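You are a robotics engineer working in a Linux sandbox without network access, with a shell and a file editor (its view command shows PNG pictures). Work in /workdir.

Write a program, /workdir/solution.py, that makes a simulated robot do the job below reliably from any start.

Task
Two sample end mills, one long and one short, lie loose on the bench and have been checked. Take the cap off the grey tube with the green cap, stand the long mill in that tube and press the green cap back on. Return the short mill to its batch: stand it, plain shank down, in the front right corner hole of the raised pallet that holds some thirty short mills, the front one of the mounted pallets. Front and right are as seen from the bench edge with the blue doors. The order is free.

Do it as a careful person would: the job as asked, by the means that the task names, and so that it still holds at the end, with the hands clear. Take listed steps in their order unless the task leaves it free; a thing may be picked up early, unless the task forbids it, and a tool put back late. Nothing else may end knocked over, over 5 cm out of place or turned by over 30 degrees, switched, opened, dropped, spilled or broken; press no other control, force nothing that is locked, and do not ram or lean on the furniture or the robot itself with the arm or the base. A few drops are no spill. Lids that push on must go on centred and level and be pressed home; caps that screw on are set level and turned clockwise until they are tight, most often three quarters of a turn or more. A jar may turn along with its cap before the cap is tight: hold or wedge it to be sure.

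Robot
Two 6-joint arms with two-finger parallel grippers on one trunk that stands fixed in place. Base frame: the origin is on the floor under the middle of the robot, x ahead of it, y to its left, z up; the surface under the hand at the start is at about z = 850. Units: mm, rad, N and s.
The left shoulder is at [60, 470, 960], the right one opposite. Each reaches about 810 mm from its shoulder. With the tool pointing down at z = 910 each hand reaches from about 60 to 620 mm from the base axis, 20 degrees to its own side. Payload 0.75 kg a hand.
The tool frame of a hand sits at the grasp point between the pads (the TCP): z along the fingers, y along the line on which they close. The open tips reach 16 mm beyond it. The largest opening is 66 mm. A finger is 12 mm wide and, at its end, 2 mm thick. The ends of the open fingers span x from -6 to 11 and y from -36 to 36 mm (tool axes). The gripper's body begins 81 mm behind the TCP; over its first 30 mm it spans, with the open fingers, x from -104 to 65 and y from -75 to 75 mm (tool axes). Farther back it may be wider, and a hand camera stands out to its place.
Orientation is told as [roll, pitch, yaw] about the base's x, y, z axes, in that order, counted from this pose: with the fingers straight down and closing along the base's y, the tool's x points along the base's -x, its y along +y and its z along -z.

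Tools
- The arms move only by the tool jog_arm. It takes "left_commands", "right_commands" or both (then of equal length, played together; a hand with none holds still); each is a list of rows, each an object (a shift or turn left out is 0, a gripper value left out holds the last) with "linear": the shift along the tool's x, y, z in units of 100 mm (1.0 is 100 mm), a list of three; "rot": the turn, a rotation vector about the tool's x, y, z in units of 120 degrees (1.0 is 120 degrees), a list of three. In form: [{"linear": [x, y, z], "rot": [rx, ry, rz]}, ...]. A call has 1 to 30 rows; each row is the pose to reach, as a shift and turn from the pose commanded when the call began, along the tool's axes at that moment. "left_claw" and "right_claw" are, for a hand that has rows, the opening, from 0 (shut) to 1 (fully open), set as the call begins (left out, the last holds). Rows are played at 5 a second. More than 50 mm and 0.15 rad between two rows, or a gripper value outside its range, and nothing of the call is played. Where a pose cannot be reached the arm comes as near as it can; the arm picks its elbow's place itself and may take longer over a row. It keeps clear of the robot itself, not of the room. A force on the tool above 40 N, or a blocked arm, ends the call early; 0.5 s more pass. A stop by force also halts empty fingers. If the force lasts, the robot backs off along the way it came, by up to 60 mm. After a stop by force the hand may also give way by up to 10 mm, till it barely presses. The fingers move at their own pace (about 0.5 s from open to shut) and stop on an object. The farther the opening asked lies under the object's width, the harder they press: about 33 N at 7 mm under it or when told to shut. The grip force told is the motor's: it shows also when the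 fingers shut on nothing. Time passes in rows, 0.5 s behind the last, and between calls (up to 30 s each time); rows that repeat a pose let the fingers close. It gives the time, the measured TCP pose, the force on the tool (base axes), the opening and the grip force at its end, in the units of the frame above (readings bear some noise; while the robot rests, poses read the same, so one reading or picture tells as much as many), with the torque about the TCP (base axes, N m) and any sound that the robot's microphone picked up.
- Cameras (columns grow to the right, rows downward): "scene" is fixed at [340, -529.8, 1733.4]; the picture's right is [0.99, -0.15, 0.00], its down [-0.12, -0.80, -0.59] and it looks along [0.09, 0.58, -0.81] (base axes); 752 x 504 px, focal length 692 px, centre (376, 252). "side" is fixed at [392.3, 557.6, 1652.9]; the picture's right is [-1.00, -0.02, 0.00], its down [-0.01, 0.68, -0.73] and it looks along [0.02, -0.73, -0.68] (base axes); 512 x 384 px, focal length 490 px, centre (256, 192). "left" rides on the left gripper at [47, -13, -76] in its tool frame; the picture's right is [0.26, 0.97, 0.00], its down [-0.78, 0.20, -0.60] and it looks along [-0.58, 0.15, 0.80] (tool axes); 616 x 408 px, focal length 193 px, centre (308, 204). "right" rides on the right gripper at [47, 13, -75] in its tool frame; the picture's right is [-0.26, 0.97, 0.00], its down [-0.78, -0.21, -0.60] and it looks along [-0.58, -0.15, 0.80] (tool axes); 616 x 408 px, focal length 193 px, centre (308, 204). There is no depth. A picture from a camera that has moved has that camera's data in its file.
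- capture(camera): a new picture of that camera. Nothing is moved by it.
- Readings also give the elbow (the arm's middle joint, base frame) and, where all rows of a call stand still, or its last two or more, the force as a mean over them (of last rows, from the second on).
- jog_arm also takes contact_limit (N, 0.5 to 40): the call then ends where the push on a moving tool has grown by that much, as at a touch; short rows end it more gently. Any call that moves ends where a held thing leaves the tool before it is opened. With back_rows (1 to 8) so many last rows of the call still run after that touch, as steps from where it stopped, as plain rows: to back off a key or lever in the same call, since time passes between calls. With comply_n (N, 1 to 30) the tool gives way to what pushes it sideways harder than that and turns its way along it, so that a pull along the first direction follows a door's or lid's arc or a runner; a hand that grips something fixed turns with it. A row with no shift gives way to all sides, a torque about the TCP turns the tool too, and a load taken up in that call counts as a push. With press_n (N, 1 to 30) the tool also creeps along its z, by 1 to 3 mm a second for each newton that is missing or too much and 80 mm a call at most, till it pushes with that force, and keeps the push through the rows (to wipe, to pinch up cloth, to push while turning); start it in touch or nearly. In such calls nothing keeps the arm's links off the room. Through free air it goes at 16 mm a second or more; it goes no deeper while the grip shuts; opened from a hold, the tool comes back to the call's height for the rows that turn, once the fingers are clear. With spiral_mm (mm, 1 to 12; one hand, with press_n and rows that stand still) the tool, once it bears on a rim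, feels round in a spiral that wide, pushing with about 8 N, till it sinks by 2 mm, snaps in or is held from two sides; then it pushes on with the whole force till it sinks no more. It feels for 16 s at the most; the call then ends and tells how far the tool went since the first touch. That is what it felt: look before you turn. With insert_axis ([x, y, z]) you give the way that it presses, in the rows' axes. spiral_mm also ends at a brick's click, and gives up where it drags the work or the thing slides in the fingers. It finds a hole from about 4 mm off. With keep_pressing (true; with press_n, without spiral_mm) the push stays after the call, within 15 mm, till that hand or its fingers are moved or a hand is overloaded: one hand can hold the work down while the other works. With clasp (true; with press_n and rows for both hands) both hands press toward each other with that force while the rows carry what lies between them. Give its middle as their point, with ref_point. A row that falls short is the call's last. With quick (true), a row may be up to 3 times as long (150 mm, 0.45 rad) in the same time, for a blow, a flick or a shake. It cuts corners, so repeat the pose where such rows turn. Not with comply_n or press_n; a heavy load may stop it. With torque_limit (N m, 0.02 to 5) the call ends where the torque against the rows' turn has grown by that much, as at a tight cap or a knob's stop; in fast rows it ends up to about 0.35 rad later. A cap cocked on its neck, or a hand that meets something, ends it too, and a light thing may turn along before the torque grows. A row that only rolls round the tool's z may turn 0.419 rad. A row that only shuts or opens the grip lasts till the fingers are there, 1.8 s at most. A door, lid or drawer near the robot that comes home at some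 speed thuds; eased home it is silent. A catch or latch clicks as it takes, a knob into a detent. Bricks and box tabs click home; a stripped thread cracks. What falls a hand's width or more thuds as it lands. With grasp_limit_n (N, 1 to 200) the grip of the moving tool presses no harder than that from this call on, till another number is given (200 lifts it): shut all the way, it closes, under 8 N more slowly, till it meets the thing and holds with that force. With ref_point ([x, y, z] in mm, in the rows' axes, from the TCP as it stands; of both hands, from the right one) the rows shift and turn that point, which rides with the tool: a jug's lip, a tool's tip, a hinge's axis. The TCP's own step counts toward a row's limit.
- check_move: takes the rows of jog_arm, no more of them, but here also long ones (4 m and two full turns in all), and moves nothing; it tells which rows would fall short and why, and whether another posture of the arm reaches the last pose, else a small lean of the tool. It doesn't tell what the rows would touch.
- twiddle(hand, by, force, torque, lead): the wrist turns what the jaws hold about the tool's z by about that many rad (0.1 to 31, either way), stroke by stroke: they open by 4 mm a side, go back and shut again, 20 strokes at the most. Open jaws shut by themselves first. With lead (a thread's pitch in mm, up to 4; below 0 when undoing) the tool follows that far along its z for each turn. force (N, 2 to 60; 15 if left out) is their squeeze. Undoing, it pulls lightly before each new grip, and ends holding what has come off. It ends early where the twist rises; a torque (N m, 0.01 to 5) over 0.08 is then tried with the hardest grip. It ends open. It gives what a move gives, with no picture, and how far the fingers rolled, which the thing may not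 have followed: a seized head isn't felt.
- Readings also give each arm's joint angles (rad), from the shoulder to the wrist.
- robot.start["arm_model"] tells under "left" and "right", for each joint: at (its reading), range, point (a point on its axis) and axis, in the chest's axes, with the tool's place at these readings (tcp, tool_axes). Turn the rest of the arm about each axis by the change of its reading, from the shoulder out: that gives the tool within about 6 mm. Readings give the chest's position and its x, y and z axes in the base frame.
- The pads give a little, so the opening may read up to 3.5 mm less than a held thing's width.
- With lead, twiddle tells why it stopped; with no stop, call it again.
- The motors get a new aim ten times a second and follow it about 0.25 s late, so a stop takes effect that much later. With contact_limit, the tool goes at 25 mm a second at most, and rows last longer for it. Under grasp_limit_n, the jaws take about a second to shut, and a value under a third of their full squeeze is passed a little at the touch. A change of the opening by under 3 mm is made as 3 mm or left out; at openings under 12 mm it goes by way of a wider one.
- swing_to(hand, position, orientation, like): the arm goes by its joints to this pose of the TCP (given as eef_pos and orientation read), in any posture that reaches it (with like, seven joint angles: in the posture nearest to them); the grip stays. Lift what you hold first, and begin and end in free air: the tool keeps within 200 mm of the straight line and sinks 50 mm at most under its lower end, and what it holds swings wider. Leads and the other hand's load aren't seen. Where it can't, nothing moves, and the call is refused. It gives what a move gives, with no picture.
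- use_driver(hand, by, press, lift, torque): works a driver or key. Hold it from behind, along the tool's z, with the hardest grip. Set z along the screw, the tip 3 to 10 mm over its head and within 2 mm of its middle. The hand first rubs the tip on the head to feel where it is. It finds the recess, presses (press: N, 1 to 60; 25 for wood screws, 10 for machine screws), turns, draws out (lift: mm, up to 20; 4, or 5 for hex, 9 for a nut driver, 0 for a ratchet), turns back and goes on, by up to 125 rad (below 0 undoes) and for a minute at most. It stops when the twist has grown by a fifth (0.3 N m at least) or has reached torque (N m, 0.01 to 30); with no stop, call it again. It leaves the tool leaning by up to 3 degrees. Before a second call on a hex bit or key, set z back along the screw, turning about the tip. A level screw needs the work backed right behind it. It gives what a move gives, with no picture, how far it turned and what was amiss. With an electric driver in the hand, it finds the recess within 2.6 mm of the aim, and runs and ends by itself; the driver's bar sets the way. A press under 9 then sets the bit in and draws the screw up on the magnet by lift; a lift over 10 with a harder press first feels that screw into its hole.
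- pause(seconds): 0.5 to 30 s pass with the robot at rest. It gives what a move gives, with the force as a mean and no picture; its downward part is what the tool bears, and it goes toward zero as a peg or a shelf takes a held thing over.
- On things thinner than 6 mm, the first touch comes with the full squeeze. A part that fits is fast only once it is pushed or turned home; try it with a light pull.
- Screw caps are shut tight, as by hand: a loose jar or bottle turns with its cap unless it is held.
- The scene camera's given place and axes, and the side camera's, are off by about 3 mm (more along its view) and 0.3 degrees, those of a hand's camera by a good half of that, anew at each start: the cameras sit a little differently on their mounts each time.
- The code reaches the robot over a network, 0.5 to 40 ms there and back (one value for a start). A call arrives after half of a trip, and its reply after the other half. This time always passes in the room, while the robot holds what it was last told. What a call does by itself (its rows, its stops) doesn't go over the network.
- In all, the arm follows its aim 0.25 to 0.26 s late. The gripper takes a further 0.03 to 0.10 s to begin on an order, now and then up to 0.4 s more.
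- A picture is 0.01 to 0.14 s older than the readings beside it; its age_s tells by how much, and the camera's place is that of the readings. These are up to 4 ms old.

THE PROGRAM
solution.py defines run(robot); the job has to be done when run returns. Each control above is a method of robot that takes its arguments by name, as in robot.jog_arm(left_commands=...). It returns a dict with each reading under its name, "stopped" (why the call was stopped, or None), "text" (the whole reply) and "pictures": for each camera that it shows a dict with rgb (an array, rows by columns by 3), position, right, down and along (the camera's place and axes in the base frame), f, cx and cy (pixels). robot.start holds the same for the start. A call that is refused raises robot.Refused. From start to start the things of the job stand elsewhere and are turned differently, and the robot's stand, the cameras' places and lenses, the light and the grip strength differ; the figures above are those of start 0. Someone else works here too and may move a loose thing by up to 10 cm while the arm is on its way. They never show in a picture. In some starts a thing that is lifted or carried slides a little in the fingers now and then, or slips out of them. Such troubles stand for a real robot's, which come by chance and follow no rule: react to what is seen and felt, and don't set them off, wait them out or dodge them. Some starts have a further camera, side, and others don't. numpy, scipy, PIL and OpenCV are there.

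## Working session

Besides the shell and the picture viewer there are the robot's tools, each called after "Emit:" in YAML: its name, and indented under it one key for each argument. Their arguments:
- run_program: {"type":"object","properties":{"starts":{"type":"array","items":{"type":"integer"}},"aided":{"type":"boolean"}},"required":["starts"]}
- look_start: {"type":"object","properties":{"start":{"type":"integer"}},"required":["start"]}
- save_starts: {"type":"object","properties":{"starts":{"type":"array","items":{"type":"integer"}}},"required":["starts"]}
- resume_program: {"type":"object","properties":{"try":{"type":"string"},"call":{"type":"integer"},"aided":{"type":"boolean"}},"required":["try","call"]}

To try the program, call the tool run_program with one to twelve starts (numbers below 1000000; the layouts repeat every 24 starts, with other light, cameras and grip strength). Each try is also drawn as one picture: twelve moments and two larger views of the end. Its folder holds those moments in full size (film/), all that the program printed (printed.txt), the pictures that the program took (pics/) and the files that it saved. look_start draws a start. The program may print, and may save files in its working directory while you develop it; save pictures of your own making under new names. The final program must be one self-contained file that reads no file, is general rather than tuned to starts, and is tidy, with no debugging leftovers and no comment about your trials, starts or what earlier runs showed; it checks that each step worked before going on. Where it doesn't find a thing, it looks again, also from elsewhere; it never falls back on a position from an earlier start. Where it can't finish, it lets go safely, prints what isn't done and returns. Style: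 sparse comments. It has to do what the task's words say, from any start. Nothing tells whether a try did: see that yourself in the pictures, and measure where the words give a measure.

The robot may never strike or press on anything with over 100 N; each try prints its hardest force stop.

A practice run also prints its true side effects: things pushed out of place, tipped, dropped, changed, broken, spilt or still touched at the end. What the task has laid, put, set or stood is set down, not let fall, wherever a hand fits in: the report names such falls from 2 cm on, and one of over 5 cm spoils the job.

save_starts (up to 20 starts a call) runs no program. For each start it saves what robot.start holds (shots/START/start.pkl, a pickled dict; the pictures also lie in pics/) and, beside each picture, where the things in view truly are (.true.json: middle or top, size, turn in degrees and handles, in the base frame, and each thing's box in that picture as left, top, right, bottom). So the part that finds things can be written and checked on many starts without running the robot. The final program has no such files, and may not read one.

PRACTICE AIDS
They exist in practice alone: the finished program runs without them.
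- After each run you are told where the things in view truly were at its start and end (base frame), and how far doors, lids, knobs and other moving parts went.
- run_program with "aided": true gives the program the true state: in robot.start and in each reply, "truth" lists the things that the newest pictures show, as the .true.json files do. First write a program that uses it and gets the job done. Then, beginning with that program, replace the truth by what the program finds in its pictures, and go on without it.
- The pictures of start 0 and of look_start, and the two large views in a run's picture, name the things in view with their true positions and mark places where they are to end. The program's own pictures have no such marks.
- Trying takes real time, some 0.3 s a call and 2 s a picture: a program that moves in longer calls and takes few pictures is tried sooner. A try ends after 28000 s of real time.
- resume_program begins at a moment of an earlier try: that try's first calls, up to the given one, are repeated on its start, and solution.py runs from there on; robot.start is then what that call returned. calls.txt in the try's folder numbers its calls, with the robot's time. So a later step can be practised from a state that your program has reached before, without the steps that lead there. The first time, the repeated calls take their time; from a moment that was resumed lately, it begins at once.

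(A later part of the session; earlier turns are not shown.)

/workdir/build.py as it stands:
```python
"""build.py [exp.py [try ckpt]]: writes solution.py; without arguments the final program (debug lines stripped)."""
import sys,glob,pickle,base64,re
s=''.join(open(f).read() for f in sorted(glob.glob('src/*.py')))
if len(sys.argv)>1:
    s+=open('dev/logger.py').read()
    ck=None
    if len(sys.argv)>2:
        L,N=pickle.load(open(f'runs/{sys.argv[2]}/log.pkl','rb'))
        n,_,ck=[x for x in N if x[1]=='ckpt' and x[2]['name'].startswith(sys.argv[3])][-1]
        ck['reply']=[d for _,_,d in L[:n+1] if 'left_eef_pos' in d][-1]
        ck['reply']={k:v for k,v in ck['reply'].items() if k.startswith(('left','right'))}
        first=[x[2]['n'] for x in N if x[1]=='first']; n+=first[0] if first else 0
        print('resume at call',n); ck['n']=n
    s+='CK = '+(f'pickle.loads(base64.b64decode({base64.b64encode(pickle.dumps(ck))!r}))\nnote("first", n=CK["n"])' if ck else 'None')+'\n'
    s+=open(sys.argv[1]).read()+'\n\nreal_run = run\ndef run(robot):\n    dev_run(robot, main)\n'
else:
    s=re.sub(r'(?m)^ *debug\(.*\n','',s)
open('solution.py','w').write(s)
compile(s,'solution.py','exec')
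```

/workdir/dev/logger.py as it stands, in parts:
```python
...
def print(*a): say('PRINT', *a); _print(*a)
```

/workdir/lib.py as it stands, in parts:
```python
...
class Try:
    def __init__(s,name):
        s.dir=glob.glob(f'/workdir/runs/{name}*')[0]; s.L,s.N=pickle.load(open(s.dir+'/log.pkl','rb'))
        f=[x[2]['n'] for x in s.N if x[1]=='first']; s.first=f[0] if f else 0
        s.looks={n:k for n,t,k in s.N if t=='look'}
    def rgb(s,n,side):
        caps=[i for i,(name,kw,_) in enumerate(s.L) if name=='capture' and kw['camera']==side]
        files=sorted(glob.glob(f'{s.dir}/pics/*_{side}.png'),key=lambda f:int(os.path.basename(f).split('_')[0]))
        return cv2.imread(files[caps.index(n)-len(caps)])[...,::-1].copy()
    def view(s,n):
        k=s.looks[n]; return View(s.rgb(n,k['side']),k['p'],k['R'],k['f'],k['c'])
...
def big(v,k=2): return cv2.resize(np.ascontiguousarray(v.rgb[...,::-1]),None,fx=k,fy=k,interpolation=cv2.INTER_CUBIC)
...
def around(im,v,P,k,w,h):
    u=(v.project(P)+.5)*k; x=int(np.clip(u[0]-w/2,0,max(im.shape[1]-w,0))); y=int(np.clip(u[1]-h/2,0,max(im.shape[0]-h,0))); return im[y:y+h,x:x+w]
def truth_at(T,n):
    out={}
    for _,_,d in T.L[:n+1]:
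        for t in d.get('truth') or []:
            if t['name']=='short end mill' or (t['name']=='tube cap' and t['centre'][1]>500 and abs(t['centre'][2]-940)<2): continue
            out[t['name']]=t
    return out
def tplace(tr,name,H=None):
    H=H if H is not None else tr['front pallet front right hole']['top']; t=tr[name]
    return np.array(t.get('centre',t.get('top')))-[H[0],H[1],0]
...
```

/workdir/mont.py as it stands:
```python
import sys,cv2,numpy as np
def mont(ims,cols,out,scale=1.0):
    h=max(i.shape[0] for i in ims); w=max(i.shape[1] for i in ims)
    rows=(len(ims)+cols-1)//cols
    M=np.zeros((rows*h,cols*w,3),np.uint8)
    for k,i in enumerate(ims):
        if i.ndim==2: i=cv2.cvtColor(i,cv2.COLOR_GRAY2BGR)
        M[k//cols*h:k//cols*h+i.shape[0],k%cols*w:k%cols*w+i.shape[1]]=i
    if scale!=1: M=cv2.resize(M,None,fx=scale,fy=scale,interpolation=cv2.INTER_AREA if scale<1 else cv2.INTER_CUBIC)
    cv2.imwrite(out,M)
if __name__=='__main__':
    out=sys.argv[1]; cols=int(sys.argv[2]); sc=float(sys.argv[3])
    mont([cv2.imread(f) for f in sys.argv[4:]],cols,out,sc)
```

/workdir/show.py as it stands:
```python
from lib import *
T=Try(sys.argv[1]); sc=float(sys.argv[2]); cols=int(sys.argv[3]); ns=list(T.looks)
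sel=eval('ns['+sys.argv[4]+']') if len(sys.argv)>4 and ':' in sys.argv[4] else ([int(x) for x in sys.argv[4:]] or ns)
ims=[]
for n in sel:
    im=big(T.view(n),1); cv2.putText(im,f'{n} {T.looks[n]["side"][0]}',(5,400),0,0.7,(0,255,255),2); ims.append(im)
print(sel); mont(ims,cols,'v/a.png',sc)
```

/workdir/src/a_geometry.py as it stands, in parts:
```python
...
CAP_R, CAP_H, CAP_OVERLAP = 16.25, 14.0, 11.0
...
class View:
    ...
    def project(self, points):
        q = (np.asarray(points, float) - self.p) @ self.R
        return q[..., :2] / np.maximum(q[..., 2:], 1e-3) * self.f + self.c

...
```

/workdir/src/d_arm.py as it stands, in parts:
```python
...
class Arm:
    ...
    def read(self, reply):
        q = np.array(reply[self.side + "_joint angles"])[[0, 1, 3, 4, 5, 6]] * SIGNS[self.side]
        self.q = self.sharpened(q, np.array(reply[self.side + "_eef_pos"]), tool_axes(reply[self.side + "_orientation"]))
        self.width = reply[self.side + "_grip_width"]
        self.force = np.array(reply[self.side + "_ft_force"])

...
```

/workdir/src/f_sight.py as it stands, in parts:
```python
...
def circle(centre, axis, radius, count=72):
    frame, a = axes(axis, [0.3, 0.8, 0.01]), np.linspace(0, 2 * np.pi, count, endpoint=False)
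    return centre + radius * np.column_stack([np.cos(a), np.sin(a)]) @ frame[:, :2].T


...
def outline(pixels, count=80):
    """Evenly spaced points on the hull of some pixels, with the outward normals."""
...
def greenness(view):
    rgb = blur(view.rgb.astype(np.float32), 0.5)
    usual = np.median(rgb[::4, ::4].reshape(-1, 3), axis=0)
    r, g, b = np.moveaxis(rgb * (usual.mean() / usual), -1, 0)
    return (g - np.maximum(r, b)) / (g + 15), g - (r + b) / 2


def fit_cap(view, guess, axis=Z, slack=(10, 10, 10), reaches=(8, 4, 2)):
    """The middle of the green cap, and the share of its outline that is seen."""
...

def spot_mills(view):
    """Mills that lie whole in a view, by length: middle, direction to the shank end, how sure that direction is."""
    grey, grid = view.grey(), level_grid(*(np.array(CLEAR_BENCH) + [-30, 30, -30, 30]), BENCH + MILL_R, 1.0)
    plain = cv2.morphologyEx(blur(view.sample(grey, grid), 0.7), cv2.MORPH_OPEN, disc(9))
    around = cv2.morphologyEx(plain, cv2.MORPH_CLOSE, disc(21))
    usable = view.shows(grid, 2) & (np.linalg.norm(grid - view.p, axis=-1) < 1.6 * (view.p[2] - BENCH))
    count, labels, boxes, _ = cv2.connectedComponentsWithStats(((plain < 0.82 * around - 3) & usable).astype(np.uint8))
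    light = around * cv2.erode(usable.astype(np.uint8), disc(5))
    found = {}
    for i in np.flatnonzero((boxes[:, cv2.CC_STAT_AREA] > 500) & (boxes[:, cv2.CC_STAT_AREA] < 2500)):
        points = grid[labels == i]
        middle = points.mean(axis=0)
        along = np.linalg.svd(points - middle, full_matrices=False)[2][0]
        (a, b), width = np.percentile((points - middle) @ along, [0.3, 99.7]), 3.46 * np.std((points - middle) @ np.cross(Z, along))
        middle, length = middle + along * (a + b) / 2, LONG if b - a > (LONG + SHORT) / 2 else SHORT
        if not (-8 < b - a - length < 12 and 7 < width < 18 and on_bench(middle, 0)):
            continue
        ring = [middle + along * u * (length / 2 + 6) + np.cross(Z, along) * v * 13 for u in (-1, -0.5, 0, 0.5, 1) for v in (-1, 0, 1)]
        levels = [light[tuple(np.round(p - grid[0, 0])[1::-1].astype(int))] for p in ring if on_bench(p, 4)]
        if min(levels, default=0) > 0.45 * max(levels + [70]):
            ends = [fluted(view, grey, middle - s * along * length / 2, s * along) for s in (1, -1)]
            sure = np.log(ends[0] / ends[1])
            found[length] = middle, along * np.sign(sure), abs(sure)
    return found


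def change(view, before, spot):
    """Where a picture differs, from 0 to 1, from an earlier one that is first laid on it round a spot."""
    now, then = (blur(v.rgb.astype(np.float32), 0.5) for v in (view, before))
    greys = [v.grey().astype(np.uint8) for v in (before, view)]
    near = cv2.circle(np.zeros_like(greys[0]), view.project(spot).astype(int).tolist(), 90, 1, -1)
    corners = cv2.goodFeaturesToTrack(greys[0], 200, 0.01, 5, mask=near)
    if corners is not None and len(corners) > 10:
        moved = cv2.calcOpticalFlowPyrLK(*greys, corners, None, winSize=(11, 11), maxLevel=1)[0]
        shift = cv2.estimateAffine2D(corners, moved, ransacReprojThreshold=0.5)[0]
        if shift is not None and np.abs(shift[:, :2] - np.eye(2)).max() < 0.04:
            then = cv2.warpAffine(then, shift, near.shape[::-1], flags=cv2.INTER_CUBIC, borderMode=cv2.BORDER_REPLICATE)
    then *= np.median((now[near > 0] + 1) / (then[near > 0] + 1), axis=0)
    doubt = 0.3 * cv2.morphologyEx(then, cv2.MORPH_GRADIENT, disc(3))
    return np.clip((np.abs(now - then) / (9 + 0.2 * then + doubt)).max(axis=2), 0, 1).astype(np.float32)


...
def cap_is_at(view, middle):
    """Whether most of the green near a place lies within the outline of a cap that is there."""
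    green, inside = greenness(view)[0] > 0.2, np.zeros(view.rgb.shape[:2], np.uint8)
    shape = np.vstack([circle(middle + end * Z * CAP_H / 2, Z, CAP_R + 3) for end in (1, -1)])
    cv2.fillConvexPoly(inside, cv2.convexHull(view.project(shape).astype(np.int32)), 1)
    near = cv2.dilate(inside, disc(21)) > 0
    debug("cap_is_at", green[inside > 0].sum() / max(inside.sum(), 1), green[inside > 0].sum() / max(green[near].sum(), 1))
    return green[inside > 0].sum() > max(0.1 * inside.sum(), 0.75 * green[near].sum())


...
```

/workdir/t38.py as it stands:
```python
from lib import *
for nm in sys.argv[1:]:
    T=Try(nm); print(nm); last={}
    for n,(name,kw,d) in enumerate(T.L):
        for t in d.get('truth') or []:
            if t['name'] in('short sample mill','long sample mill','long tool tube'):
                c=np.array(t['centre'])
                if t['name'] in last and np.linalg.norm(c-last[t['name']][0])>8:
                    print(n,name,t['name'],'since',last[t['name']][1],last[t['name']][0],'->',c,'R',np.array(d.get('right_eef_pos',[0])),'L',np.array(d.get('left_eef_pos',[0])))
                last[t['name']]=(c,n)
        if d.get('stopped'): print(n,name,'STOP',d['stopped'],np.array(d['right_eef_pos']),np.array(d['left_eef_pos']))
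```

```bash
    if isinstance(v, tuple): return tuple(unplain(x, arms) for x in v)
    return v
def job_ckpt(tag, job): checkpoint(tag, job.left, job.right, state=plain(job.__dict__))
def job_of(robot):
    if CK is None:
        left, right = calibrated_arms(robot); checkpoint('cal', left, right); say('calibrated')
    else: left, right = restore(robot, CK)
    job = Job(left, right); job.__dict__.update(unplain(CK['extra'].get('state', {}), dict(left=left, right=right)) if CK else {})
    return job
def debug(*a):
    if a[0] == 'done': job_ckpt(a[1], a[2]); a = a[:2]
    say(*a)
_print = print
def print(*a): say('PRINT', *a); _print(*a)
'''
s=s.replace("def arm_state(a): return dict(","def arm_state(a): return dict(holds=a.holds, tip=a.tip, dip=a.dip, ")
s=s.replace("        a.still = False;","        a.holds, a.tip, a.dip = st.get('holds'), st.get('tip', TCP), st.get('dip', 0)\n        a.still = False;")
open('/workdir/dev/logger.py','w').write(s)
s=open('/workdir/lib.py').read()
s=s.replace("from mont import mont","def debug(*a): pass\nfrom mont import mont")
open('/workdir/lib.py','w').write(s)
E
cat > dev/full.py <<'E'
_persist = Handling.persist
def persist(self, count, step, *a):
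    r = _persist(self, count, step, *a)
    if step.__name__ in ('open_tube', 'insert_long_mill', 'close_tube'): job_ckpt(step.__name__, self)
    return r
Handling.persist = persist
_cal = calibrated_arms
def calibrated_arms(robot):
    left, right = _cal(robot); checkpoint('cal', left, right); say('calibrated'); return left, right
def main(robot):
    if CK is None: return real_run(robot)
    job = job_of(robot)
    steps = [("finding", job.survey, 2), ("returning", job.return_short_mill, 6), ("open_tube", job.open_tube, 5), ("insert_long", job.insert_long_mill, 6), ("close_tube", job.close_tube, 6), ("putting", job.tidy_up, 1), ("withdrawing", job.withdraw, 3)]
    first = next((i + 1 for i, s in enumerate(steps) if CK['name'].startswith(s[0])), 0)
    for name, step, count in steps[first:]:
        job.persist(count, step); job_ckpt(name, job)
E
python - <<'E'
s=open('/workdir/src/i_job.py').read()
i=s.index('    def open_tube('); j=s.index('    def insert_long_mill')
s=s[:i]+'''    def open_tube(self):
        if self.holder:
            self.locate("cap", self.holder.other)
        if not self.holder or self.places["cap"][2] > BENCH + 30:
            self.hold_tube()
            self.places["cap"] = self.spot_of("tube")
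            self.pull_cap()

'''+s[j:]
s=s.replace("self.persist(5, self.open_tube, [True])","self.persist(5, self.open_tube)")
open('/workdir/src/i_job.py','w').write(s)
E
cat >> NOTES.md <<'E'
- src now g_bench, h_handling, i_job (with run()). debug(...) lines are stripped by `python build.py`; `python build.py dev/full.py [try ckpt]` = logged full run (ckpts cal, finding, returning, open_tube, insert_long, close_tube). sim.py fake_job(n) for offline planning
E
cat > t42.py <<'E'
from sim import *
import lib
T=Try('014_start6')
lib.debug=print
for n in (243,298,302,307): 
    k=T.looks[n]; v=T.view(n); print(n,mill_shows_through(v,T.view(278),at_height(tplace(truth_at(T,n),'long tool tube'),984),Z))
for n in (211,216,221): print(cap_is_at(T.view(n),tplace(truth_at(T,n),'tube cap')),cap_is_at(T.view(n),tplace(truth_at(T,n),'tube cap')+[6,-6,0]))
for n in (0,13,20,4,7):
    j,H=fake_job(n); j.places[SHORT]=Mill(*j.places[SHORT]); j.places[LONG]=Mill(*j.places[LONG]); t0=time.time()
    j.shift_tube=lambda arm,goal: print('shift',arm.side,j.places['tube'],goal)
    print(n,j.suits(j.places['tube'],(SHORT,LONG),6)); j.make_room((SHORT,LONG)); print(f'{time.time()-t0:.1f}')
E
python t42.py; python build.py dev/full.py
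```

```text
through 0.08769482849529227
243 False
through 0.08865318644925206
298 False
through 0.9074411396745917
302 True
through 0.8964968126114901
307 True
cap_is_at 0.3546187228766274 1.0
cap_is_at 0.28392745465916197 0.7937062937062938
True True
cap_is_at 0.30936170212765957 1.0
cap_is_at 0.2457191780821918 0.7895460797799174
True True
cap_is_at 0.08584257791864765 1.0
cap_is_at 0.06426666666666667 0.7438271604938271
False False
0 True
shift right [-178.  208.  850.] [-180.  210.  850.]
0.2
13 False
shift right [-110.  235.  850.] [-210.  210.  850.]
0.8
20 False
shift right [-317.  178.  850.] [-300.  150.  850.]
0.2
4 True
shift right [-264.   46.  850.] [-270.   60.  850.]
0.2
7 True
shift right [-297.   90.  850.] [-270.   90.  850.]
0.3
```

```bash
cd /workdir && sed -i 's/green, inside = greenness(view)\[0\] > 0.2,/green, inside = greenness(view)[0] > 0.14,/; s/max(0.1 \* inside.sum(), 0.75 \* green/max(0.08 * inside.sum(), 0.85 * green/' src/f_sight.py && python t42.py | head -18 | tail -9; python build.py dev/full.py
```

```text
cap_is_at 0.308317698561601 0.7631578947368421
True False
cap_is_at 0.36127659574468085 1.0
cap_is_at 0.2735445205479452 0.7526501766784452
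True False
cap_is_at 0.26439513998943476 1.0
cap_is_at 0.19813333333333333 0.7459839357429718
True False
0 True
```

Emit:
run_program:
  starts: [0,1,2,13]
  aided: true

```text
start 0: the program ran to its end; ended at 451 s after 431 calls; force stops 0; side effects: none; picture: runs/017_start0/film.png
truly, at the start (base frame, mm): long tool tube middle [453.0, 51.0, 917.0], turned -138.0 degrees; long sample mill middle [341.0, 100.0, 855.0], turned -90.0 degrees; tube top [453.0, 51.0, 854.0], turned -138.0 degrees; short sample mill middle [361.0, -170.0, 855.0], turned -90.0 degrees; front pallet front right hole top [631.0, -157.0, 977.0], turned -90.0 degrees; tube cap middle [453.0, 51.0, 980.0], turned -138.0 degrees; short end mill middle [631.0, -96.0, 1021.0], turned 157.0 degrees; short end mill middle [631.0, -77.0, 1021.0], turned -108.0 degrees; short end mill middle [631.0, -57.0, 1021.0], turned 136.0 degrees; short end mill middle [651.0, -96.0, 1021.0], turned -174.0 degrees; short end mill middle [651.0, -77.0, 1021.0], turned 79.0 degrees; short end mill middle [651.0, -56.0, 1021.0], turned 82.0 degrees; short end mill middle [671.0, -96.0, 1021.0], turned -128.0 degrees; short end mill middle [671.0, -76.0, 1021.0], turned 44.0 degrees; short end mill middle [671.0, -57.0, 1021.0], turned 147.0 degrees
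truly, at the end (base frame, mm): long tool tube middle [453.0, 51.0, 917.0], turned -138.0 degrees; long sample mill middle [452.0, 47.0, 918.0], turned 45.0 degrees; tube top [453.0, 51.0, 854.0], turned -138.0 degrees; short sample mill middle [632.0, -156.0, 1021.0], turned 115.0 degrees; front pallet front right hole top [631.0, -156.0, 977.0], turned -90.0 degrees; tube cap middle [350.0, 520.0, 940.0], turned -90.0 degrees; tube cap middle [350.0, 600.0, 940.0], turned -90.0 degrees; short tool tube middle [350.0, 520.0, 897.0], turned -90.0 degrees; short tool tube middle [350.0, 600.0, 897.0], turned -90.0 degrees; measure key middle [610.0, 280.0, 889.0], slid to -0.0 (shut 0.0, open 4.0); tube cap middle [453.0, 51.0, 980.0], turned -138.0 degrees; tool pallet middle [650.0, -390.0, 870.0], turned -90.0 degrees; gauge probe middle [666.0, 296.0, 897.0], slid to 0.0 (shut 0.0, open 80.0); short end mill middle [631.0, -96.0, 1021.0], turned 157.0 degrees
truly, parts that move: measure key slides from 0 (shut) to 4 (open) mm: -0 at the start, -0 to -0 on the way, -0 at the end; gauge probe slides from 0 (shut) to 80 (open) mm: 0 at the start, 0 to 0 on the way, 0 at the end

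start 1: the program ran to its end; ended at 429 s after 401 calls; force stops 0; side effects: none; picture: runs/017_start1/film.png
truly, at the start (base frame, mm): long tool tube middle [420.0, 27.0, 917.0], turned 101.0 degrees; long sample mill middle [291.0, 200.0, 855.0], turned -90.0 degrees; tube top [420.0, 27.0, 854.0], turned 101.0 degrees; short sample mill middle [310.0, -70.0, 855.0], turned -90.0 degrees; front pallet front right hole top [581.0, -57.0, 977.0], turned -90.0 degrees; tube cap middle [420.0, 27.0, 980.0], turned 101.0 degrees; short end mill middle [581.0, 43.0, 1021.0], turned 136.0 degrees; short end mill middle [581.0, 23.0, 1021.0], turned -108.0 degrees; short end mill middle [601.0, 43.0, 1021.0], turned 82.0 degrees; short end mill middle [581.0, 3.0, 1021.0], turned 157.0 degrees; short end mill middle [601.0, 23.0, 1021.0], turned 79.0 degrees; short end mill middle [621.0, 43.0, 1021.0], turned 147.0 degrees; short end mill middle [601.0, 4.0, 1021.0], turned -174.0 degrees; short end mill middle [621.0, 23.0, 1021.0], turned 44.0 degrees; short end mill middle [621.0, 3.0, 1021.0], turned -128.0 degrees; short end mill middle [641.0, 43.0, 1021.0], turned 86.0 degrees
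truly, at the end (base frame, mm): long tool tube middle [420.0, 27.0, 917.0], turned 101.0 degrees; long sample mill middle [421.0, 26.0, 918.0], turned 179.0 degrees; tube top [420.0, 27.0, 854.0], turned 101.0 degrees; short sample mill middle [581.0, -57.0, 1021.0], turned 129.0 degrees; front pallet front right hole top [581.0, -57.0, 977.0], turned -90.0 degrees; tube cap middle [300.0, 620.0, 940.0], turned -90.0 degrees; measure key middle [560.0, 380.0, 889.0], slid to -0.0 (shut 0.0, open 4.0); short tool tube middle [300.0, 620.0, 897.0], turned -90.0 degrees; tube cap middle [300.0, 700.0, 940.0], turned -90.0 degrees; gauge probe middle [616.0, 396.0, 897.0], slid to 0.0 (shut 0.0, open 80.0); pulse key middle [546.0, -625.0, 909.0], slid to -0.0 (shut 0.0, open 4.0); short tool tube middle [300.0, 700.0, 897.0], turned -90.0 degrees; tool pallet middle [600.0, -290.0, 870.0], turned -90.0 degrees; tube cap middle [420.0, 27.0, 980.0], turned 101.0 degrees
truly, parts that move: measure key slides from 0 (shut) to 4 (open) mm: -0 at the start, -0 to -0 on the way, -0 at the end; gauge probe slides from 0 (shut) to 80 (open) mm: 0 at the start, 0 to 0 on the way, 0 at the end; pulse key slides from 0 (shut) to 4 (open) mm: -0 at the start, -0 to -0 on the way, -0 at the end; axis carriage slides from 0 (shut) to 490 (open) mm: 0 at the start, 0 to 0 on the way, 0 at the end
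the long mill is not where it was

start 2: the program ran to its end; ended at 366 s after 338 calls; force stops 0; side effects: none; picture: runs/017_start2/film.png
truly, at the start (base frame, mm): long tool tube middle [395.0, -66.0, 917.0], turned 96.0 degrees; long sample mill middle [341.0, 100.0, 855.0], turned -90.0 degrees; tube top [395.0, -66.0, 854.0], turned 96.0 degrees; short sample mill middle [361.0, -170.0, 855.0], turned -90.0 degrees; front pallet front right hole top [631.0, -157.0, 977.0], turned -90.0 degrees; tube cap middle [350.0, 520.0, 940.0], turned -90.0 degrees; tube cap middle [395.0, -66.0, 980.0], turned 96.0 degrees; tube cap middle [350.0, 600.0, 940.0], turned -90.0 degrees; short tool tube middle [350.0, 520.0, 897.0], turned -90.0 degrees; short tool tube middle [350.0, 600.0, 897.0], turned -90.0 degrees; axis carriage middle [554.0, 660.0, 1313.0], slid to 0.0 (shut 0.0, open 490.0); short end mill middle [631.0, -96.0, 1021.0], turned 157.0 degrees; short end mill middle [631.0, -77.0, 1021.0], turned -108.0 degrees; short end mill middle [631.0, -57.0, 1021.0], turned 136.0 degrees; short end mill middle [651.0, -96.0, 1021.0], turned -174.0 degrees; short end mill middle [651.0, -77.0, 1021.0], turned 79.0 degrees
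truly, at the end (base frame, mm): long tool tube middle [395.0, -66.0, 917.0], turned 94.0 degrees; long sample mill middle [394.0, -68.0, 918.0], turned 33.0 degrees; tube top [395.0, -66.0, 854.0], turned 94.0 degrees; short sample mill middle [630.0, -157.0, 1021.0], turned 118.0 degrees; front pallet front right hole top [631.0, -156.0, 977.0], turned -90.0 degrees; tube cap middle [350.0, 520.0, 940.0], turned -90.0 degrees; tube cap middle [350.0, 600.0, 940.0], turned -90.0 degrees; short tool tube middle [350.0, 520.0, 897.0], turned -90.0 degrees; axis carriage middle [554.0, 660.0, 1313.0], slid to 0.0 (shut 0.0, open 490.0); short tool tube middle [350.0, 600.0, 897.0], turned -90.0 degrees; tube cap middle [395.0, -66.0, 980.0], turned 95.0 degrees; measure key middle [610.0, 280.0, 889.0], slid to -0.0 (shut 0.0, open 4.0); tool pallet middle [650.0, -390.0, 870.0], turned -90.0 degrees; gauge probe middle [666.0, 296.0, 897.0], slid to 0.0 (shut 0.0, open 80.0); short end mill middle [631.0, -96.0, 1021.0], turned 157.0 degrees
truly, parts that move: axis carriage slides from 0 (shut) to 490 (open) mm: 0 at the start, 0 to 0 on the way, 0 at the end; measure key slides from 0 (shut) to 4 (open) mm: -0 at the start, -0 to -0 on the way, -0 at the end; gauge probe slides from 0 (shut) to 80 (open) mm: 0 at the start, 0 to 0 on the way, 0 at the end

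start 13: the program ran to its end; ended at 683 s after 613 calls; force stops 0; side effects: none; picture: runs/017_start13/film.png
truly, at the start (base frame, mm): long tool tube middle [571.0, 128.0, 917.0], turned 144.0 degrees; long sample mill middle [391.0, 150.0, 855.0], turned -90.0 degrees; tube top [571.0, 128.0, 854.0], turned 144.0 degrees; short sample mill middle [411.0, -120.0, 855.0], turned -90.0 degrees; front pallet front right hole top [681.0, -107.0, 977.0], turned -90.0 degrees; tube cap middle [400.0, 650.0, 940.0], turned -90.0 degrees; tube cap middle [400.0, 570.0, 940.0], turned -90.0 degrees; short tool tube middle [400.0, 650.0, 897.0], turned -90.0 degrees; short tool tube middle [400.0, 570.0, 897.0], turned -90.0 degrees; air valve middle [409.0, 925.0, 1000.0], turned to 90.0 degrees (shut 0.0, open 90.0); axis carriage middle [604.0, 710.0, 1313.0], slid to 0.0 (shut 0.0, open 490.0)
truly, at the end (base frame, mm): long tool tube middle [571.0, 128.0, 917.0], turned 144.0 degrees; long sample mill middle [391.0, 150.0, 855.0], turned -90.0 degrees; tube top [571.0, 128.0, 854.0], turned 144.0 degrees; short sample mill middle [681.0, -107.0, 1021.0], turned 76.0 degrees; front pallet front right hole top [681.0, -106.0, 977.0], turned -90.0 degrees; tube cap middle [400.0, 570.0, 940.0], turned -90.0 degrees; short tool tube middle [400.0, 570.0, 897.0], turned -90.0 degrees; tube cap middle [400.0, 650.0, 940.0], turned -90.0 degrees; short tool tube middle [400.0, 650.0, 897.0], turned -90.0 degrees; tube cap middle [571.0, 128.0, 980.0], turned 144.0 degrees; axis carriage middle [604.0, 710.0, 1313.0], slid to 0.0 (shut 0.0, open 490.0); measure key middle [660.0, 330.0, 889.0], slid to -0.0 (shut 0.0, open 4.0)
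truly, parts that move: air valve turns from 0 (shut) to 90 (open) degrees: 90 at the start, 90 to 90 on the way, 90 at the end; axis carriage slides from 0 (shut) to 490 (open) mm: 0 at the start, 0 to 0 on the way, 0 at the end; measure key slides from 0 (shut) to 4 (open) mm: -0 at the start, -0 to -0 on the way, -0 at the end; pulse key slides from 0 (shut) to 4 (open) mm: -0 at the start, -0 to -0 on the way, -0 at the end; gauge probe slides from 0 (shut) to 80 (open) mm: 0 at the start, 0 to 0 on the way, 0 at the end
the right arm was stopped: stopped in row 7 (right hand): the held thing left the tool; the commanded pose is now the measured one
the tube was not seen well enough
the tube was not seen well enough
the tube was not seen well enough
the tube was not seen well enough
the tube was not seen well enough
the tube was not seen well enough
Not done: packing the long mill, since the tube was not seen well enough.
```

```bash
cd /workdir && cat > said.sh <<'E'
#!/bin/bash
# said.sh try [grep-pattern]
sed 's/array//g; s/np.float64//g; s/  */ /g; s/\[ /[/g; s/ \]/]/g' runs/$1/said.txt | grep -E "${2:-.}" | cut -c1-${3:-170}
E
chmod +x said.sh; ./said.sh 017_start1; echo; ./said.sh 017_start13 | head -60; python t38.py 017_start0 017_start1 017_start2 | grep -v "since.*R \[.*L" | head
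```

```text
[120] calibrated
[125] sees right {89.0: ([-270.5, -14.5, 855. , 1. , 0. , 0. , 1.])}
[133] sees left {89.0: ([-271.1, -9.2, 855. , 1. , 0. , 0. , 1.8]), 128.0: ([-292. , 257.4, 855. , 1. , -0. , 0. , 0.8])}
[138] sees left {'cap': ([-161.6, 83.1, 980.]), 'tube': ([-161.6, 83.1, 850.])}
[138] done finding the things
[147] sees right {89.0: ([-270. , -15. , 855. , 1. , 0. , 0. , 2.8])}
[154] refind 0.76 0.50 0.00 -2.41
[155] mill [-0. 0.5 0.] [-0.5 0.7 -1.4]
[170] held 89.00 [1.6 0. -0.5] 0.00 0.77 1.14
[175] in [-3.4 3.3 1.] [-0.9 -0.3 -12.]
[177] down [-1.6 -1.3 -3.1]
[181] stands 0.80 [-0.4 -0.3 8.] 44.50
[181] done returning the short mill
[192] sees right {'cap': ([-161.7, 82.5, 980.]), 'tube': ([-161.7, 82.5, 850.])}
[196] sees right {128.0: ([-291. , 254.1, 855. , 1. , -0. , 0. , 1.5]), 'cap': ([-161.2, 82.4, 980.]), 'tube': ([-161.2, 82.4, 850.])}
[204] cap_is_at 0.37 1.00
[207] cap_is_at 0.34 1.00
[212] held tube [-160.6 82. 980.] [1. 0.6 1.1]
[218] cap [-159.9 82. 978.8] 0.84
[221] cap [-160.9 82.9 980.2] 0.81
[225] pull 6 8.54 31.30
[227] pull 9 16.47 31.30
[232] rim [-160.6 81.8 983.7] [0.4 1. -0.5] 1.00
[245] sees left {128.0: ([-291. , 257.4, 855. , 1. , -0. , 0. , 1.6]), 'cap': ([-147.9, 180.2, 857.])}
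[252] refind 0.01 -3.84 -6.59 -35.68
[252] PRINT the long mill is not where it was
[259] sees left {}
[263] sees left {128.0: ([-253.7, 324.6, 855. , 1. , -0.2, 0. , 0.3])}
[267] sees left {}
[271] sees left {128.0: ([-253.8, 324.9, 855. , 1. , -0.2, 0. , 0.7])}
[275] sees left {}
[279] sees left {128.0: ([-253.7, 324.9, 855. , 1. , -0.2, 0. , 0.8])}
[283] sees left {}
[287] sees left {128.0: ([-253.7, 324.7, 855. , 1. , -0.2, 0. , 1.1])}
[291] sees left {128.0: ([-253.9, 324.8, 855. , 1. , -0.2, 0. , 1.4])}
[297] refind 0.80 -0.25 0.00 21.63
[298] mill [-0. -0.2 0.] [0. -0.1 -1.6]
[308] held 128.00 [0.6 0. 1.3] 0.29 0.76 1.14
[311] held 128.00 [-9. 0. -4.3] 0.58 0.75 -9.97
[313] into tube [-0.4 0.2 0.9]
[314] down [-2.6 0.6 -4.4]
[318] through 0.90
[324] sees left {}
[328] sees left {}
[332] sees left {'cap': ([-149.4, 181.1, 857.])}
[336] sees left {'cap': ([-149.1, 180.9, 857.])}
[342] cap [-146.8 179.4 854.3] 0.88
[345] cap [-146.7 179.4 854.7] 0.81
[359] rim [-160.3 81.7 984.1] [-0.5 0.7 -1.1] 1.00
[361] err [1.7 -1.6 34.6] [-0.1 -0.8 34.3] [1.3 -1.3 -1.] [1.3 0.6 -0.5] [0.8 1. 0.4]
[369] err [2.2 -0.5 8.9] [0.9 1.8 9.9] [1.5 -1.7 -1.4] [0.6 0.9 0.4] [0.6 0.4 0.2]
[376] err [1.7 -0.4 12.4] [-0.4 0.5 11.3] [1.1 -1.2 -1.] [0.7 1.1 0.3] [0.7 0.5 0.3]
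[380] err [1.7 -0.9 11.2] [1. 1.3 12.8] [1.3 -1.3 -1.1] [0.5 1.1 0.7] [0.7 0.5 0.2]
[381] on [0.2 0.6 12.5] [-0.8 0.7 -2.1]
[386] pressed 18 heard: snap
[390] closed [1.1 -0.8 -4.8] 0.84
[390] done packing the long mill
[390] done putting the tube back
[401] done withdrawing the hands

[113] calibrated
[118] sees right {89.0: ([-270.2, -13.9, 855. , 1. , 0. , 0. , 1.1]), 128.0: ([-289.2, 254.2, 855. , 1. , 0. , 0. , 1.4])}
[126] sees left {128.0: ([-292. , 256.6, 855. , 1. , -0. , 0. , 2.2]), 'cap': ([-109.3, 234. , 980.]), 'tube': ([-109.3, 234. , 850.])}
[126] done finding the things
[134] sees right {89.0: ([-270.5, -14.8, 855. , 1. , 0. , 0. , 2.7])}
[142] refind 0.76 1.16 0.58 -2.51
[143] mill [-0. 1.2 0.] [-0.2 0.6 -1.5]
[146] PRINT the right arm was stopped: stopped in row 7 (right hand): the held thing left the tool; the commanded pose is now the measured one
[153] sees right {89.0: ([-262.1, -21.4, 855. , 1. , 0.1, 0. , 0.9])}
[157] sees right {89.0: ([-262.5, -21.2, 855. , 1. , 0.1, 0. , 2.5])}
[164] refind 0.79 -0.25 0.00 -2.50
[165] mill [0. -0.3 0.] [-0.1 1.3 -1.6]
[180] held 89.00 [-1.6 0. -0.3] -0.59 0.77 -1.57
[186] in [-2.9 3.2 -3.5] [-0.9 0.4 -7.5]
[188] down [-1.4 -0.1 -4.1]
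[192] stands 0.71 [-0.2 -0.1 8.] 44.71
[192] done returning the short mill
[201] sees left {128.0: ([-289.5, 256.7, 855. , 1. , 0. , 0. , 2.7]), 'cap': ([-110.7, 235. , 980.]), 'tube': ([-110.7, 235. , 850.])}
[212] sees left {'cap': ([-110.4, 234.4, 980.]), 'tube': ([-110.4, 234.4, 850.])}
[221] sees left {128.0: ([-292.2, 257. , 855. , 1. , 0. , 0. , 3.9]), 'cap': ([-110.5, 234.6, 980.]), 'tube': ([-110.5, 234.6, 850.])}
[230] sees left {128.0: ([-292. , 256.6, 855. , 1. , 0. , 0. , 4.4]), 'cap': ([-110.8, 234.7, 980.]), 'tube': ([-110.8, 234.7, 850.])}
[238] sees left {128.0: ([-289. , 256.9, 855. , 1. , 0. , 0. , 4.2]), 'cap': ([-110.8, 234.8, 980.]), 'tube': ([-110.8, 234.8, 850.])}
[247] sees left {128.0: ([-291.5, 256.5, 855. , 1. , -0. , 0. , 5.3]), 'cap': ([-110.8, 234.7, 980.]), 'tube': ([-110.8, 234.7, 850.])}
[256] sees left {'cap': ([-111. , 234.6, 980.]), 'tube': ([-111. , 234.6, 850.])}
[264] sees left {'cap': ([-110.6, 234.6, 980.]), 'tube': ([-110.6, 234.6, 850.])}
[273] sees left {'cap': ([-110.3, 234.8, 980.]), 'tube': ([-110.3, 234.8, 850.])}
[273] PRINT the tube was not seen well enough
[277] sees left {'cap': ([-110.5, 234.7, 980.]), 'tube': ([-110.5, 234.7, 850.])}
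[285] sees left {'cap': ([-110.9, 234.8, 980.]), 'tube': ([-110.9, 234.8, 850.])}
[293] sees left {'cap': ([-110.4, 234.6, 980.]), 'tube': ([-110.4, 234.6, 850.])}
[302] sees left {128.0: ([-290.6, 257. , 855. , 1. , 0. , 0. , 6.4]), 'cap': ([-110.8, 234.9, 980.]), 'tube': ([-110.8, 234.9, 850.])}
[311] sees left {128.0: ([-291.5, 256.7, 855. , 1. , 0. , 0. , 7.]), 'cap': ([-110.8, 234.9, 980.]), 'tube': ([-110.8, 234.9, 850.])}
[319] sees left {'cap': ([-110.3, 234.7, 980.]), 'tube': ([-110.3, 234.7, 850.])}
[327] sees left {128.0: ([-291.9, 256.5, 855. , 1. , 0. , 0. , 8.5]), 'cap': ([-110.7, 234.8, 980.]), 'tube': ([-110.7, 234.8, 850.])}
[336] sees left {128.0: ([-291. , 256.8, 855. , 1. , 0. , 0. , 9.7]), 'cap': ([-110.7, 235. , 980.]), 'tube': ([-110.7, 235. , 850.])}
[345] sees left {'cap': ([-110.6, 234.5, 980.]), 'tube': ([-110.6, 234.5, 850.])}
[345] PRINT the tube was not seen well enough
[349] sees left {128.0: ([-290. , 256.6, 855. , 1. , 0. , 0. , 10.6])}
[353] sees left {128.0: ([-290.5, 256.9, 855. , 1. , 0. , 0. , 11.3]), 'cap': ([-110.7, 235. , 980.]), 'tube': ([-110.7, 235. , 850.])}
[357] sees left {'cap': ([-110.6, 234.9, 980.]), 'tube': ([-110.6, 234.9, 850.])}
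[366] sees left {'cap': ([-110.7, 234.8, 980.]), 'tube': ([-110.7, 234.8, 850.])}
[374] sees left {128.0: ([-291. , 256.6, 855. , 1. , 0. , 0. , 12.3]), 'cap': ([-110.6, 234.6, 980.]), 'tube': ([-110.6, 234.6, 850.])}
[382] sees left {128.0: ([-292. , 256.5, 855. , 1. , 0. , 0. , 13.5]), 'cap': ([-110.5, 234.5, 980.]), 'tube': ([-110.5, 234.5, 850.])}
[390] sees left {'cap': ([-110.5, 234.4, 980.]), 'tube': ([-110.5, 234.4, 850.])}
[398] sees left {128.0: ([-292.1, 256.5, 855. , 1. , -0. , 0. , 14.8]), 'cap': ([-110.3, 234.7, 980.]), 'tube': ([-110.3, 234.7, 850.])}
[407] sees left {128.0: ([-290.5, 256.8, 855. , 1. , 0. , 0. , 16.]), 'cap': ([-110.6, 234.7, 980.]), 'tube': ([-110.6, 234.7, 850.])}
[416] sees left {128.0: ([-291.2, 257. , 855. , 1. , 0. , 0. , 16.5]), 'cap': ([-110.8, 234.8, 980.]), 'tube': ([-110.8, 234.8, 850.])}
[424] sees left {128.0: ([-291.5, 256.5, 855. , 1. , -0. , 0. , 16.5]), 'cap': ([-110.8, 234.6, 980.]), 'tube': ([-110.8, 234.6, 850.])}
[424] PRINT the tube was not seen well enough
[429] sees left {128.0: ([-291.5, 256.5, 855. , 1. , -0. , 0. , 17.8]), 'cap': ([-110.5, 234.7, 980.]), 'tube': ([-110.5, 234.7, 850.])}
[438] sees left {128.0: ([-291.3, 256.7, 855. , 1. , -0. , 0. , 18.8]), 'cap': ([-110.6, 234.8, 980.]), 'tube': ([-110.6, 234.8, 850.])}
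[446] sees left {128.0: ([-291.5, 256.6, 855. , 1. , 0. , 0. , 19.6]), 'cap': ([-110.7, 234.8, 980.]), 'tube': ([-110.7, 234.8, 850.])}
[454] sees left {128.0: ([-291. , 257.4, 855. , 1. , 0. , 0. , 20.8]), 'cap': ([-110.9, 235.3, 980.]), 'tube': ([-110.9, 235.3, 850.])}
[464] sees left {128.0: ([-290.5, 256.7, 855. , 1. , 0. , 0. , 21.4]), 'cap': ([-110.6, 234.8, 980.]), 'tube': ([-110.6, 234.8, 850.])}
[473] sees left {128.0: ([-291.5, 256.7, 855. , 1. , 0. , 0. , 22.3]), 'cap': ([-111. , 234.9, 980.]), 'tube': ([-111. , 234.9, 850.])}
[482] sees left {128.0: ([-291.5, 256.8, 855. , 1. , -0. , 0. , 23.3]), 'cap': ([-110.8, 234.8, 980.]), 'tube': ([-110.8, 234.8, 850.])}
[491] sees left {'cap': ([-110.4, 234.7, 980.]), 'tube': ([-110.4, 234.7, 850.])}
[500] sees left {128.0: ([-290.7, 256.9, 855. , 1. , 0. , 0. , 24.4])}
[504] sees left {128.0: ([-290.5, 256.9, 855. , 1. , -0. , 0. , 25.2])}
[508] sees left {}
017_start0
017_start1
145 jog_arm STOP stopped in row 7 (right hand): the held thing left the tool; the commanded pose is now the measured one [ 398.8 -121.2  916. ] [ 353.8  409.5 1182.8]
017_start2
```

```bash
cd /workdir && sed -i "s|s.dir=glob.glob(f'/workdir/runs/{name}\*')\[0\]|s.dir=sorted(glob.glob(f'/workdir/runs/{name}*'),key=len)[0]|" lib.py && python show.py 017_start1 0.85 3 259 267 283 324 328 332 154 252 297
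```

```text
[259, 267, 283, 324, 328, 332, 154, 252, 297]
```

View /workdir/v/a.png

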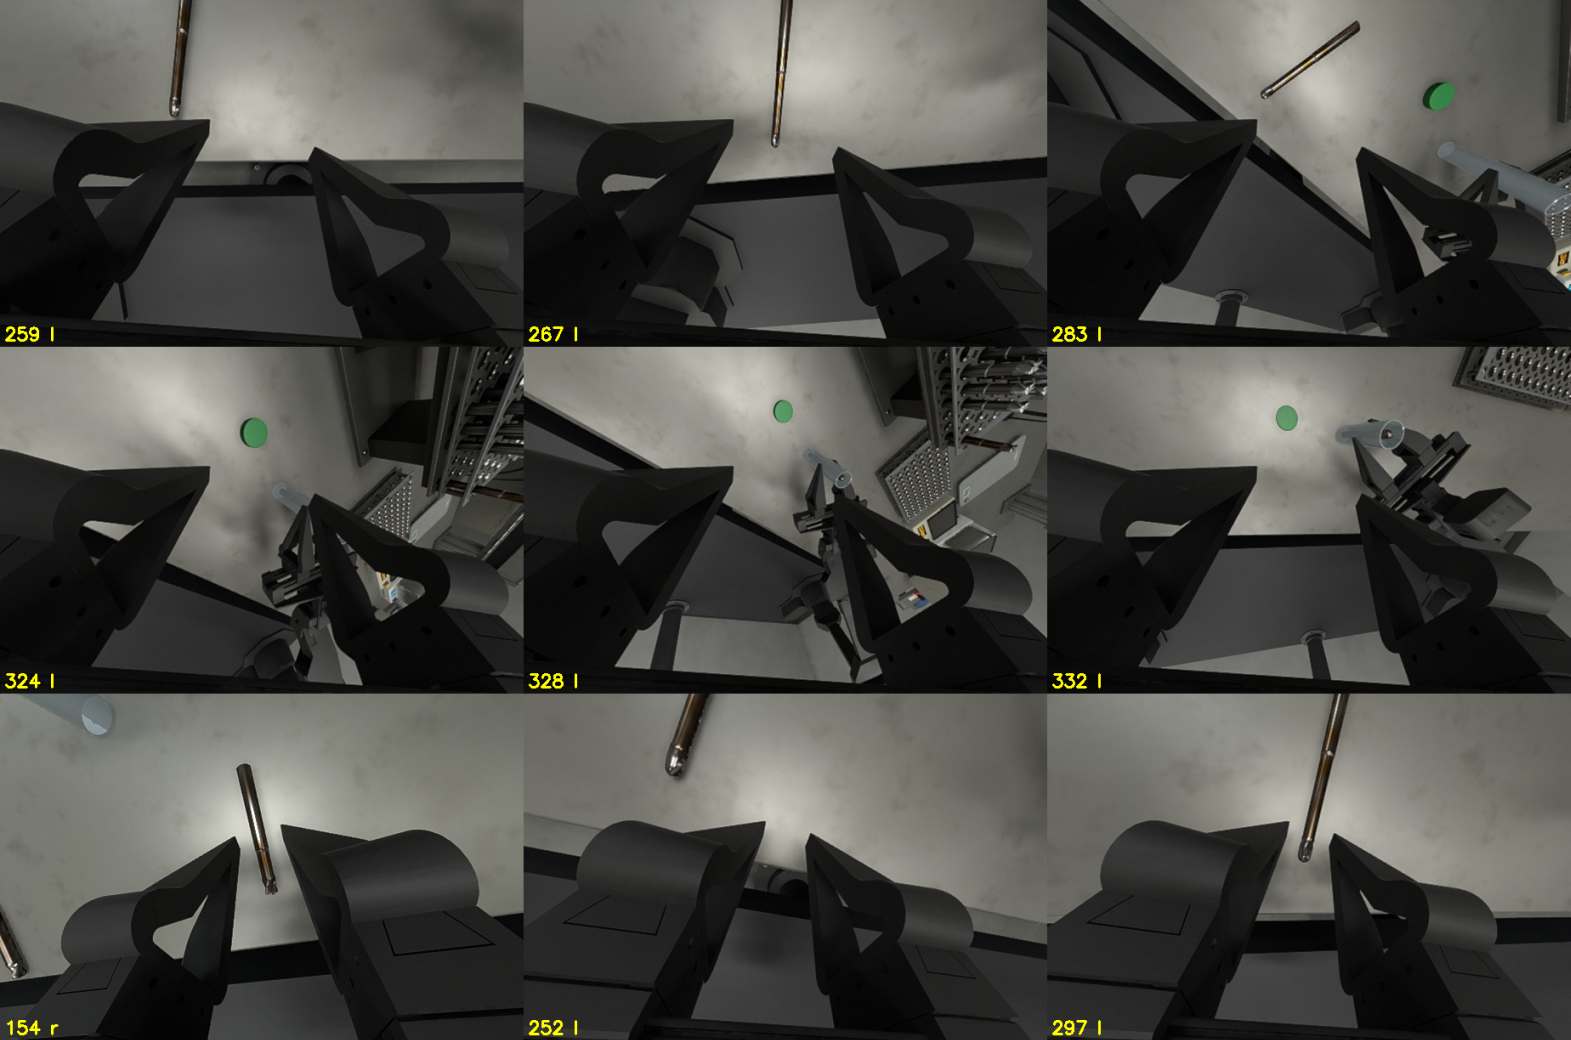

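```bash
cd /workdir && cat > t43.py <<'E'
from lib import *
np.set_printoptions(precision=2,suppress=True,linewidth=200)
T=Try('017_start1')
for n in (324,328,332,336):
    v=T.view(n); c=np.array([-149.2,181,857]); sh,am=greenness(v); u=v.project(c).astype(int)
    print(n,v.rgb[u[1],u[0]],sh[u[1],u[0]],am[u[1],u[0]],fit_cap(v,c,slack=(10,10,.05)))
src=open('src/f_sight.py').read(); i=src.index('def spot_mills'); j=src.index('def change')
f=src[i:j].replace("        if not (-8","        print('blob',middle,b-a,width)\n        if not (-8").replace("        if min(levels","        print(np.round(levels))\n        if min(levels")
exec(f); print(spot_mills(T.view(283)))
E
python t43.py
```

```text
324 [ 72 135  83] 0.31939706 54.63331 (array([-147.46,  179.75,  857.  ]), np.float64(0.55))
328 [ 88 153  99] 0.31039077 58.113876 (array([-147.9 ,  179.32,  857.  ]), np.float64(0.575))
332 [ 97 152 106] 0.2687743 49.720413 (array([-149.39,  181.14,  856.99]), np.float64(0.7375))
336 [ 99 153 108] 0.2594536 48.22641 (array([-149.08,  180.86,  856.99]), np.float64(0.675))
blob [-283.61  107.64  855.  ] 75.00038407203627 14.851063771375657
blob [-253.54  324.72  855.  ] 128.05556522969735 10.003577541256906
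[  0. 137. 140. 159. 154. 166. 178. 176. 190. 167. 149. 154. 142. 136. 129.]
{}
```

```bash
cd /workdir && cat > t44.py <<'E'
from lib import *
T=Try('017_start1'); ims=[]
for n,g in ((324,[-149.2,181,857]),(328,[-149.2,181,857]),(336,[-149.2,181,857]),(342,[-149.2,181,857]),(345,[-149.2,181,857]),(196,[-161,83,980])):
    v=T.view(n); c,seen=fit_cap(v,np.array(g,float),slack=(10,10,.05)); k=9 if n<340 and n>200 else 4; im=np.clip(big(v,k)*1.2,0,255).astype(np.uint8)
    pts,_=outline(v.project(np.vstack([circle(c+e*Z*CAP_H/2,Z,CAP_R) for e in (1,-1)])),50)
    for u in pts: cv2.circle(im,tuple(((u+.5)*k).astype(int)),1,(0,0,255),-1)
    print(n,c,seen,tplace(truth_at(T,n),'tube cap')); ims.append(around(im,v,c,k,420,420))
mont(ims,6,'v/a.png',0.62)
E
python t44.py
```

```text
324 [-147.5  179.8  857. ] 0.55 [-148.  181.  857.]
328 [-147.9  179.3  857. ] 0.575 [-148.  181.  857.]
336 [-149.1  180.9  857. ] 0.675 [-148.  181.  857.]
342 [-148.6  180.7  857. ] 0.6125 [-148.  181.  857.]
345 [-148.8  180.9  857. ] 0.5875 [-148.  181.  857.]
196 [-161.2   82.4  980. ] 0.625 [-161.   84.  980.]
```

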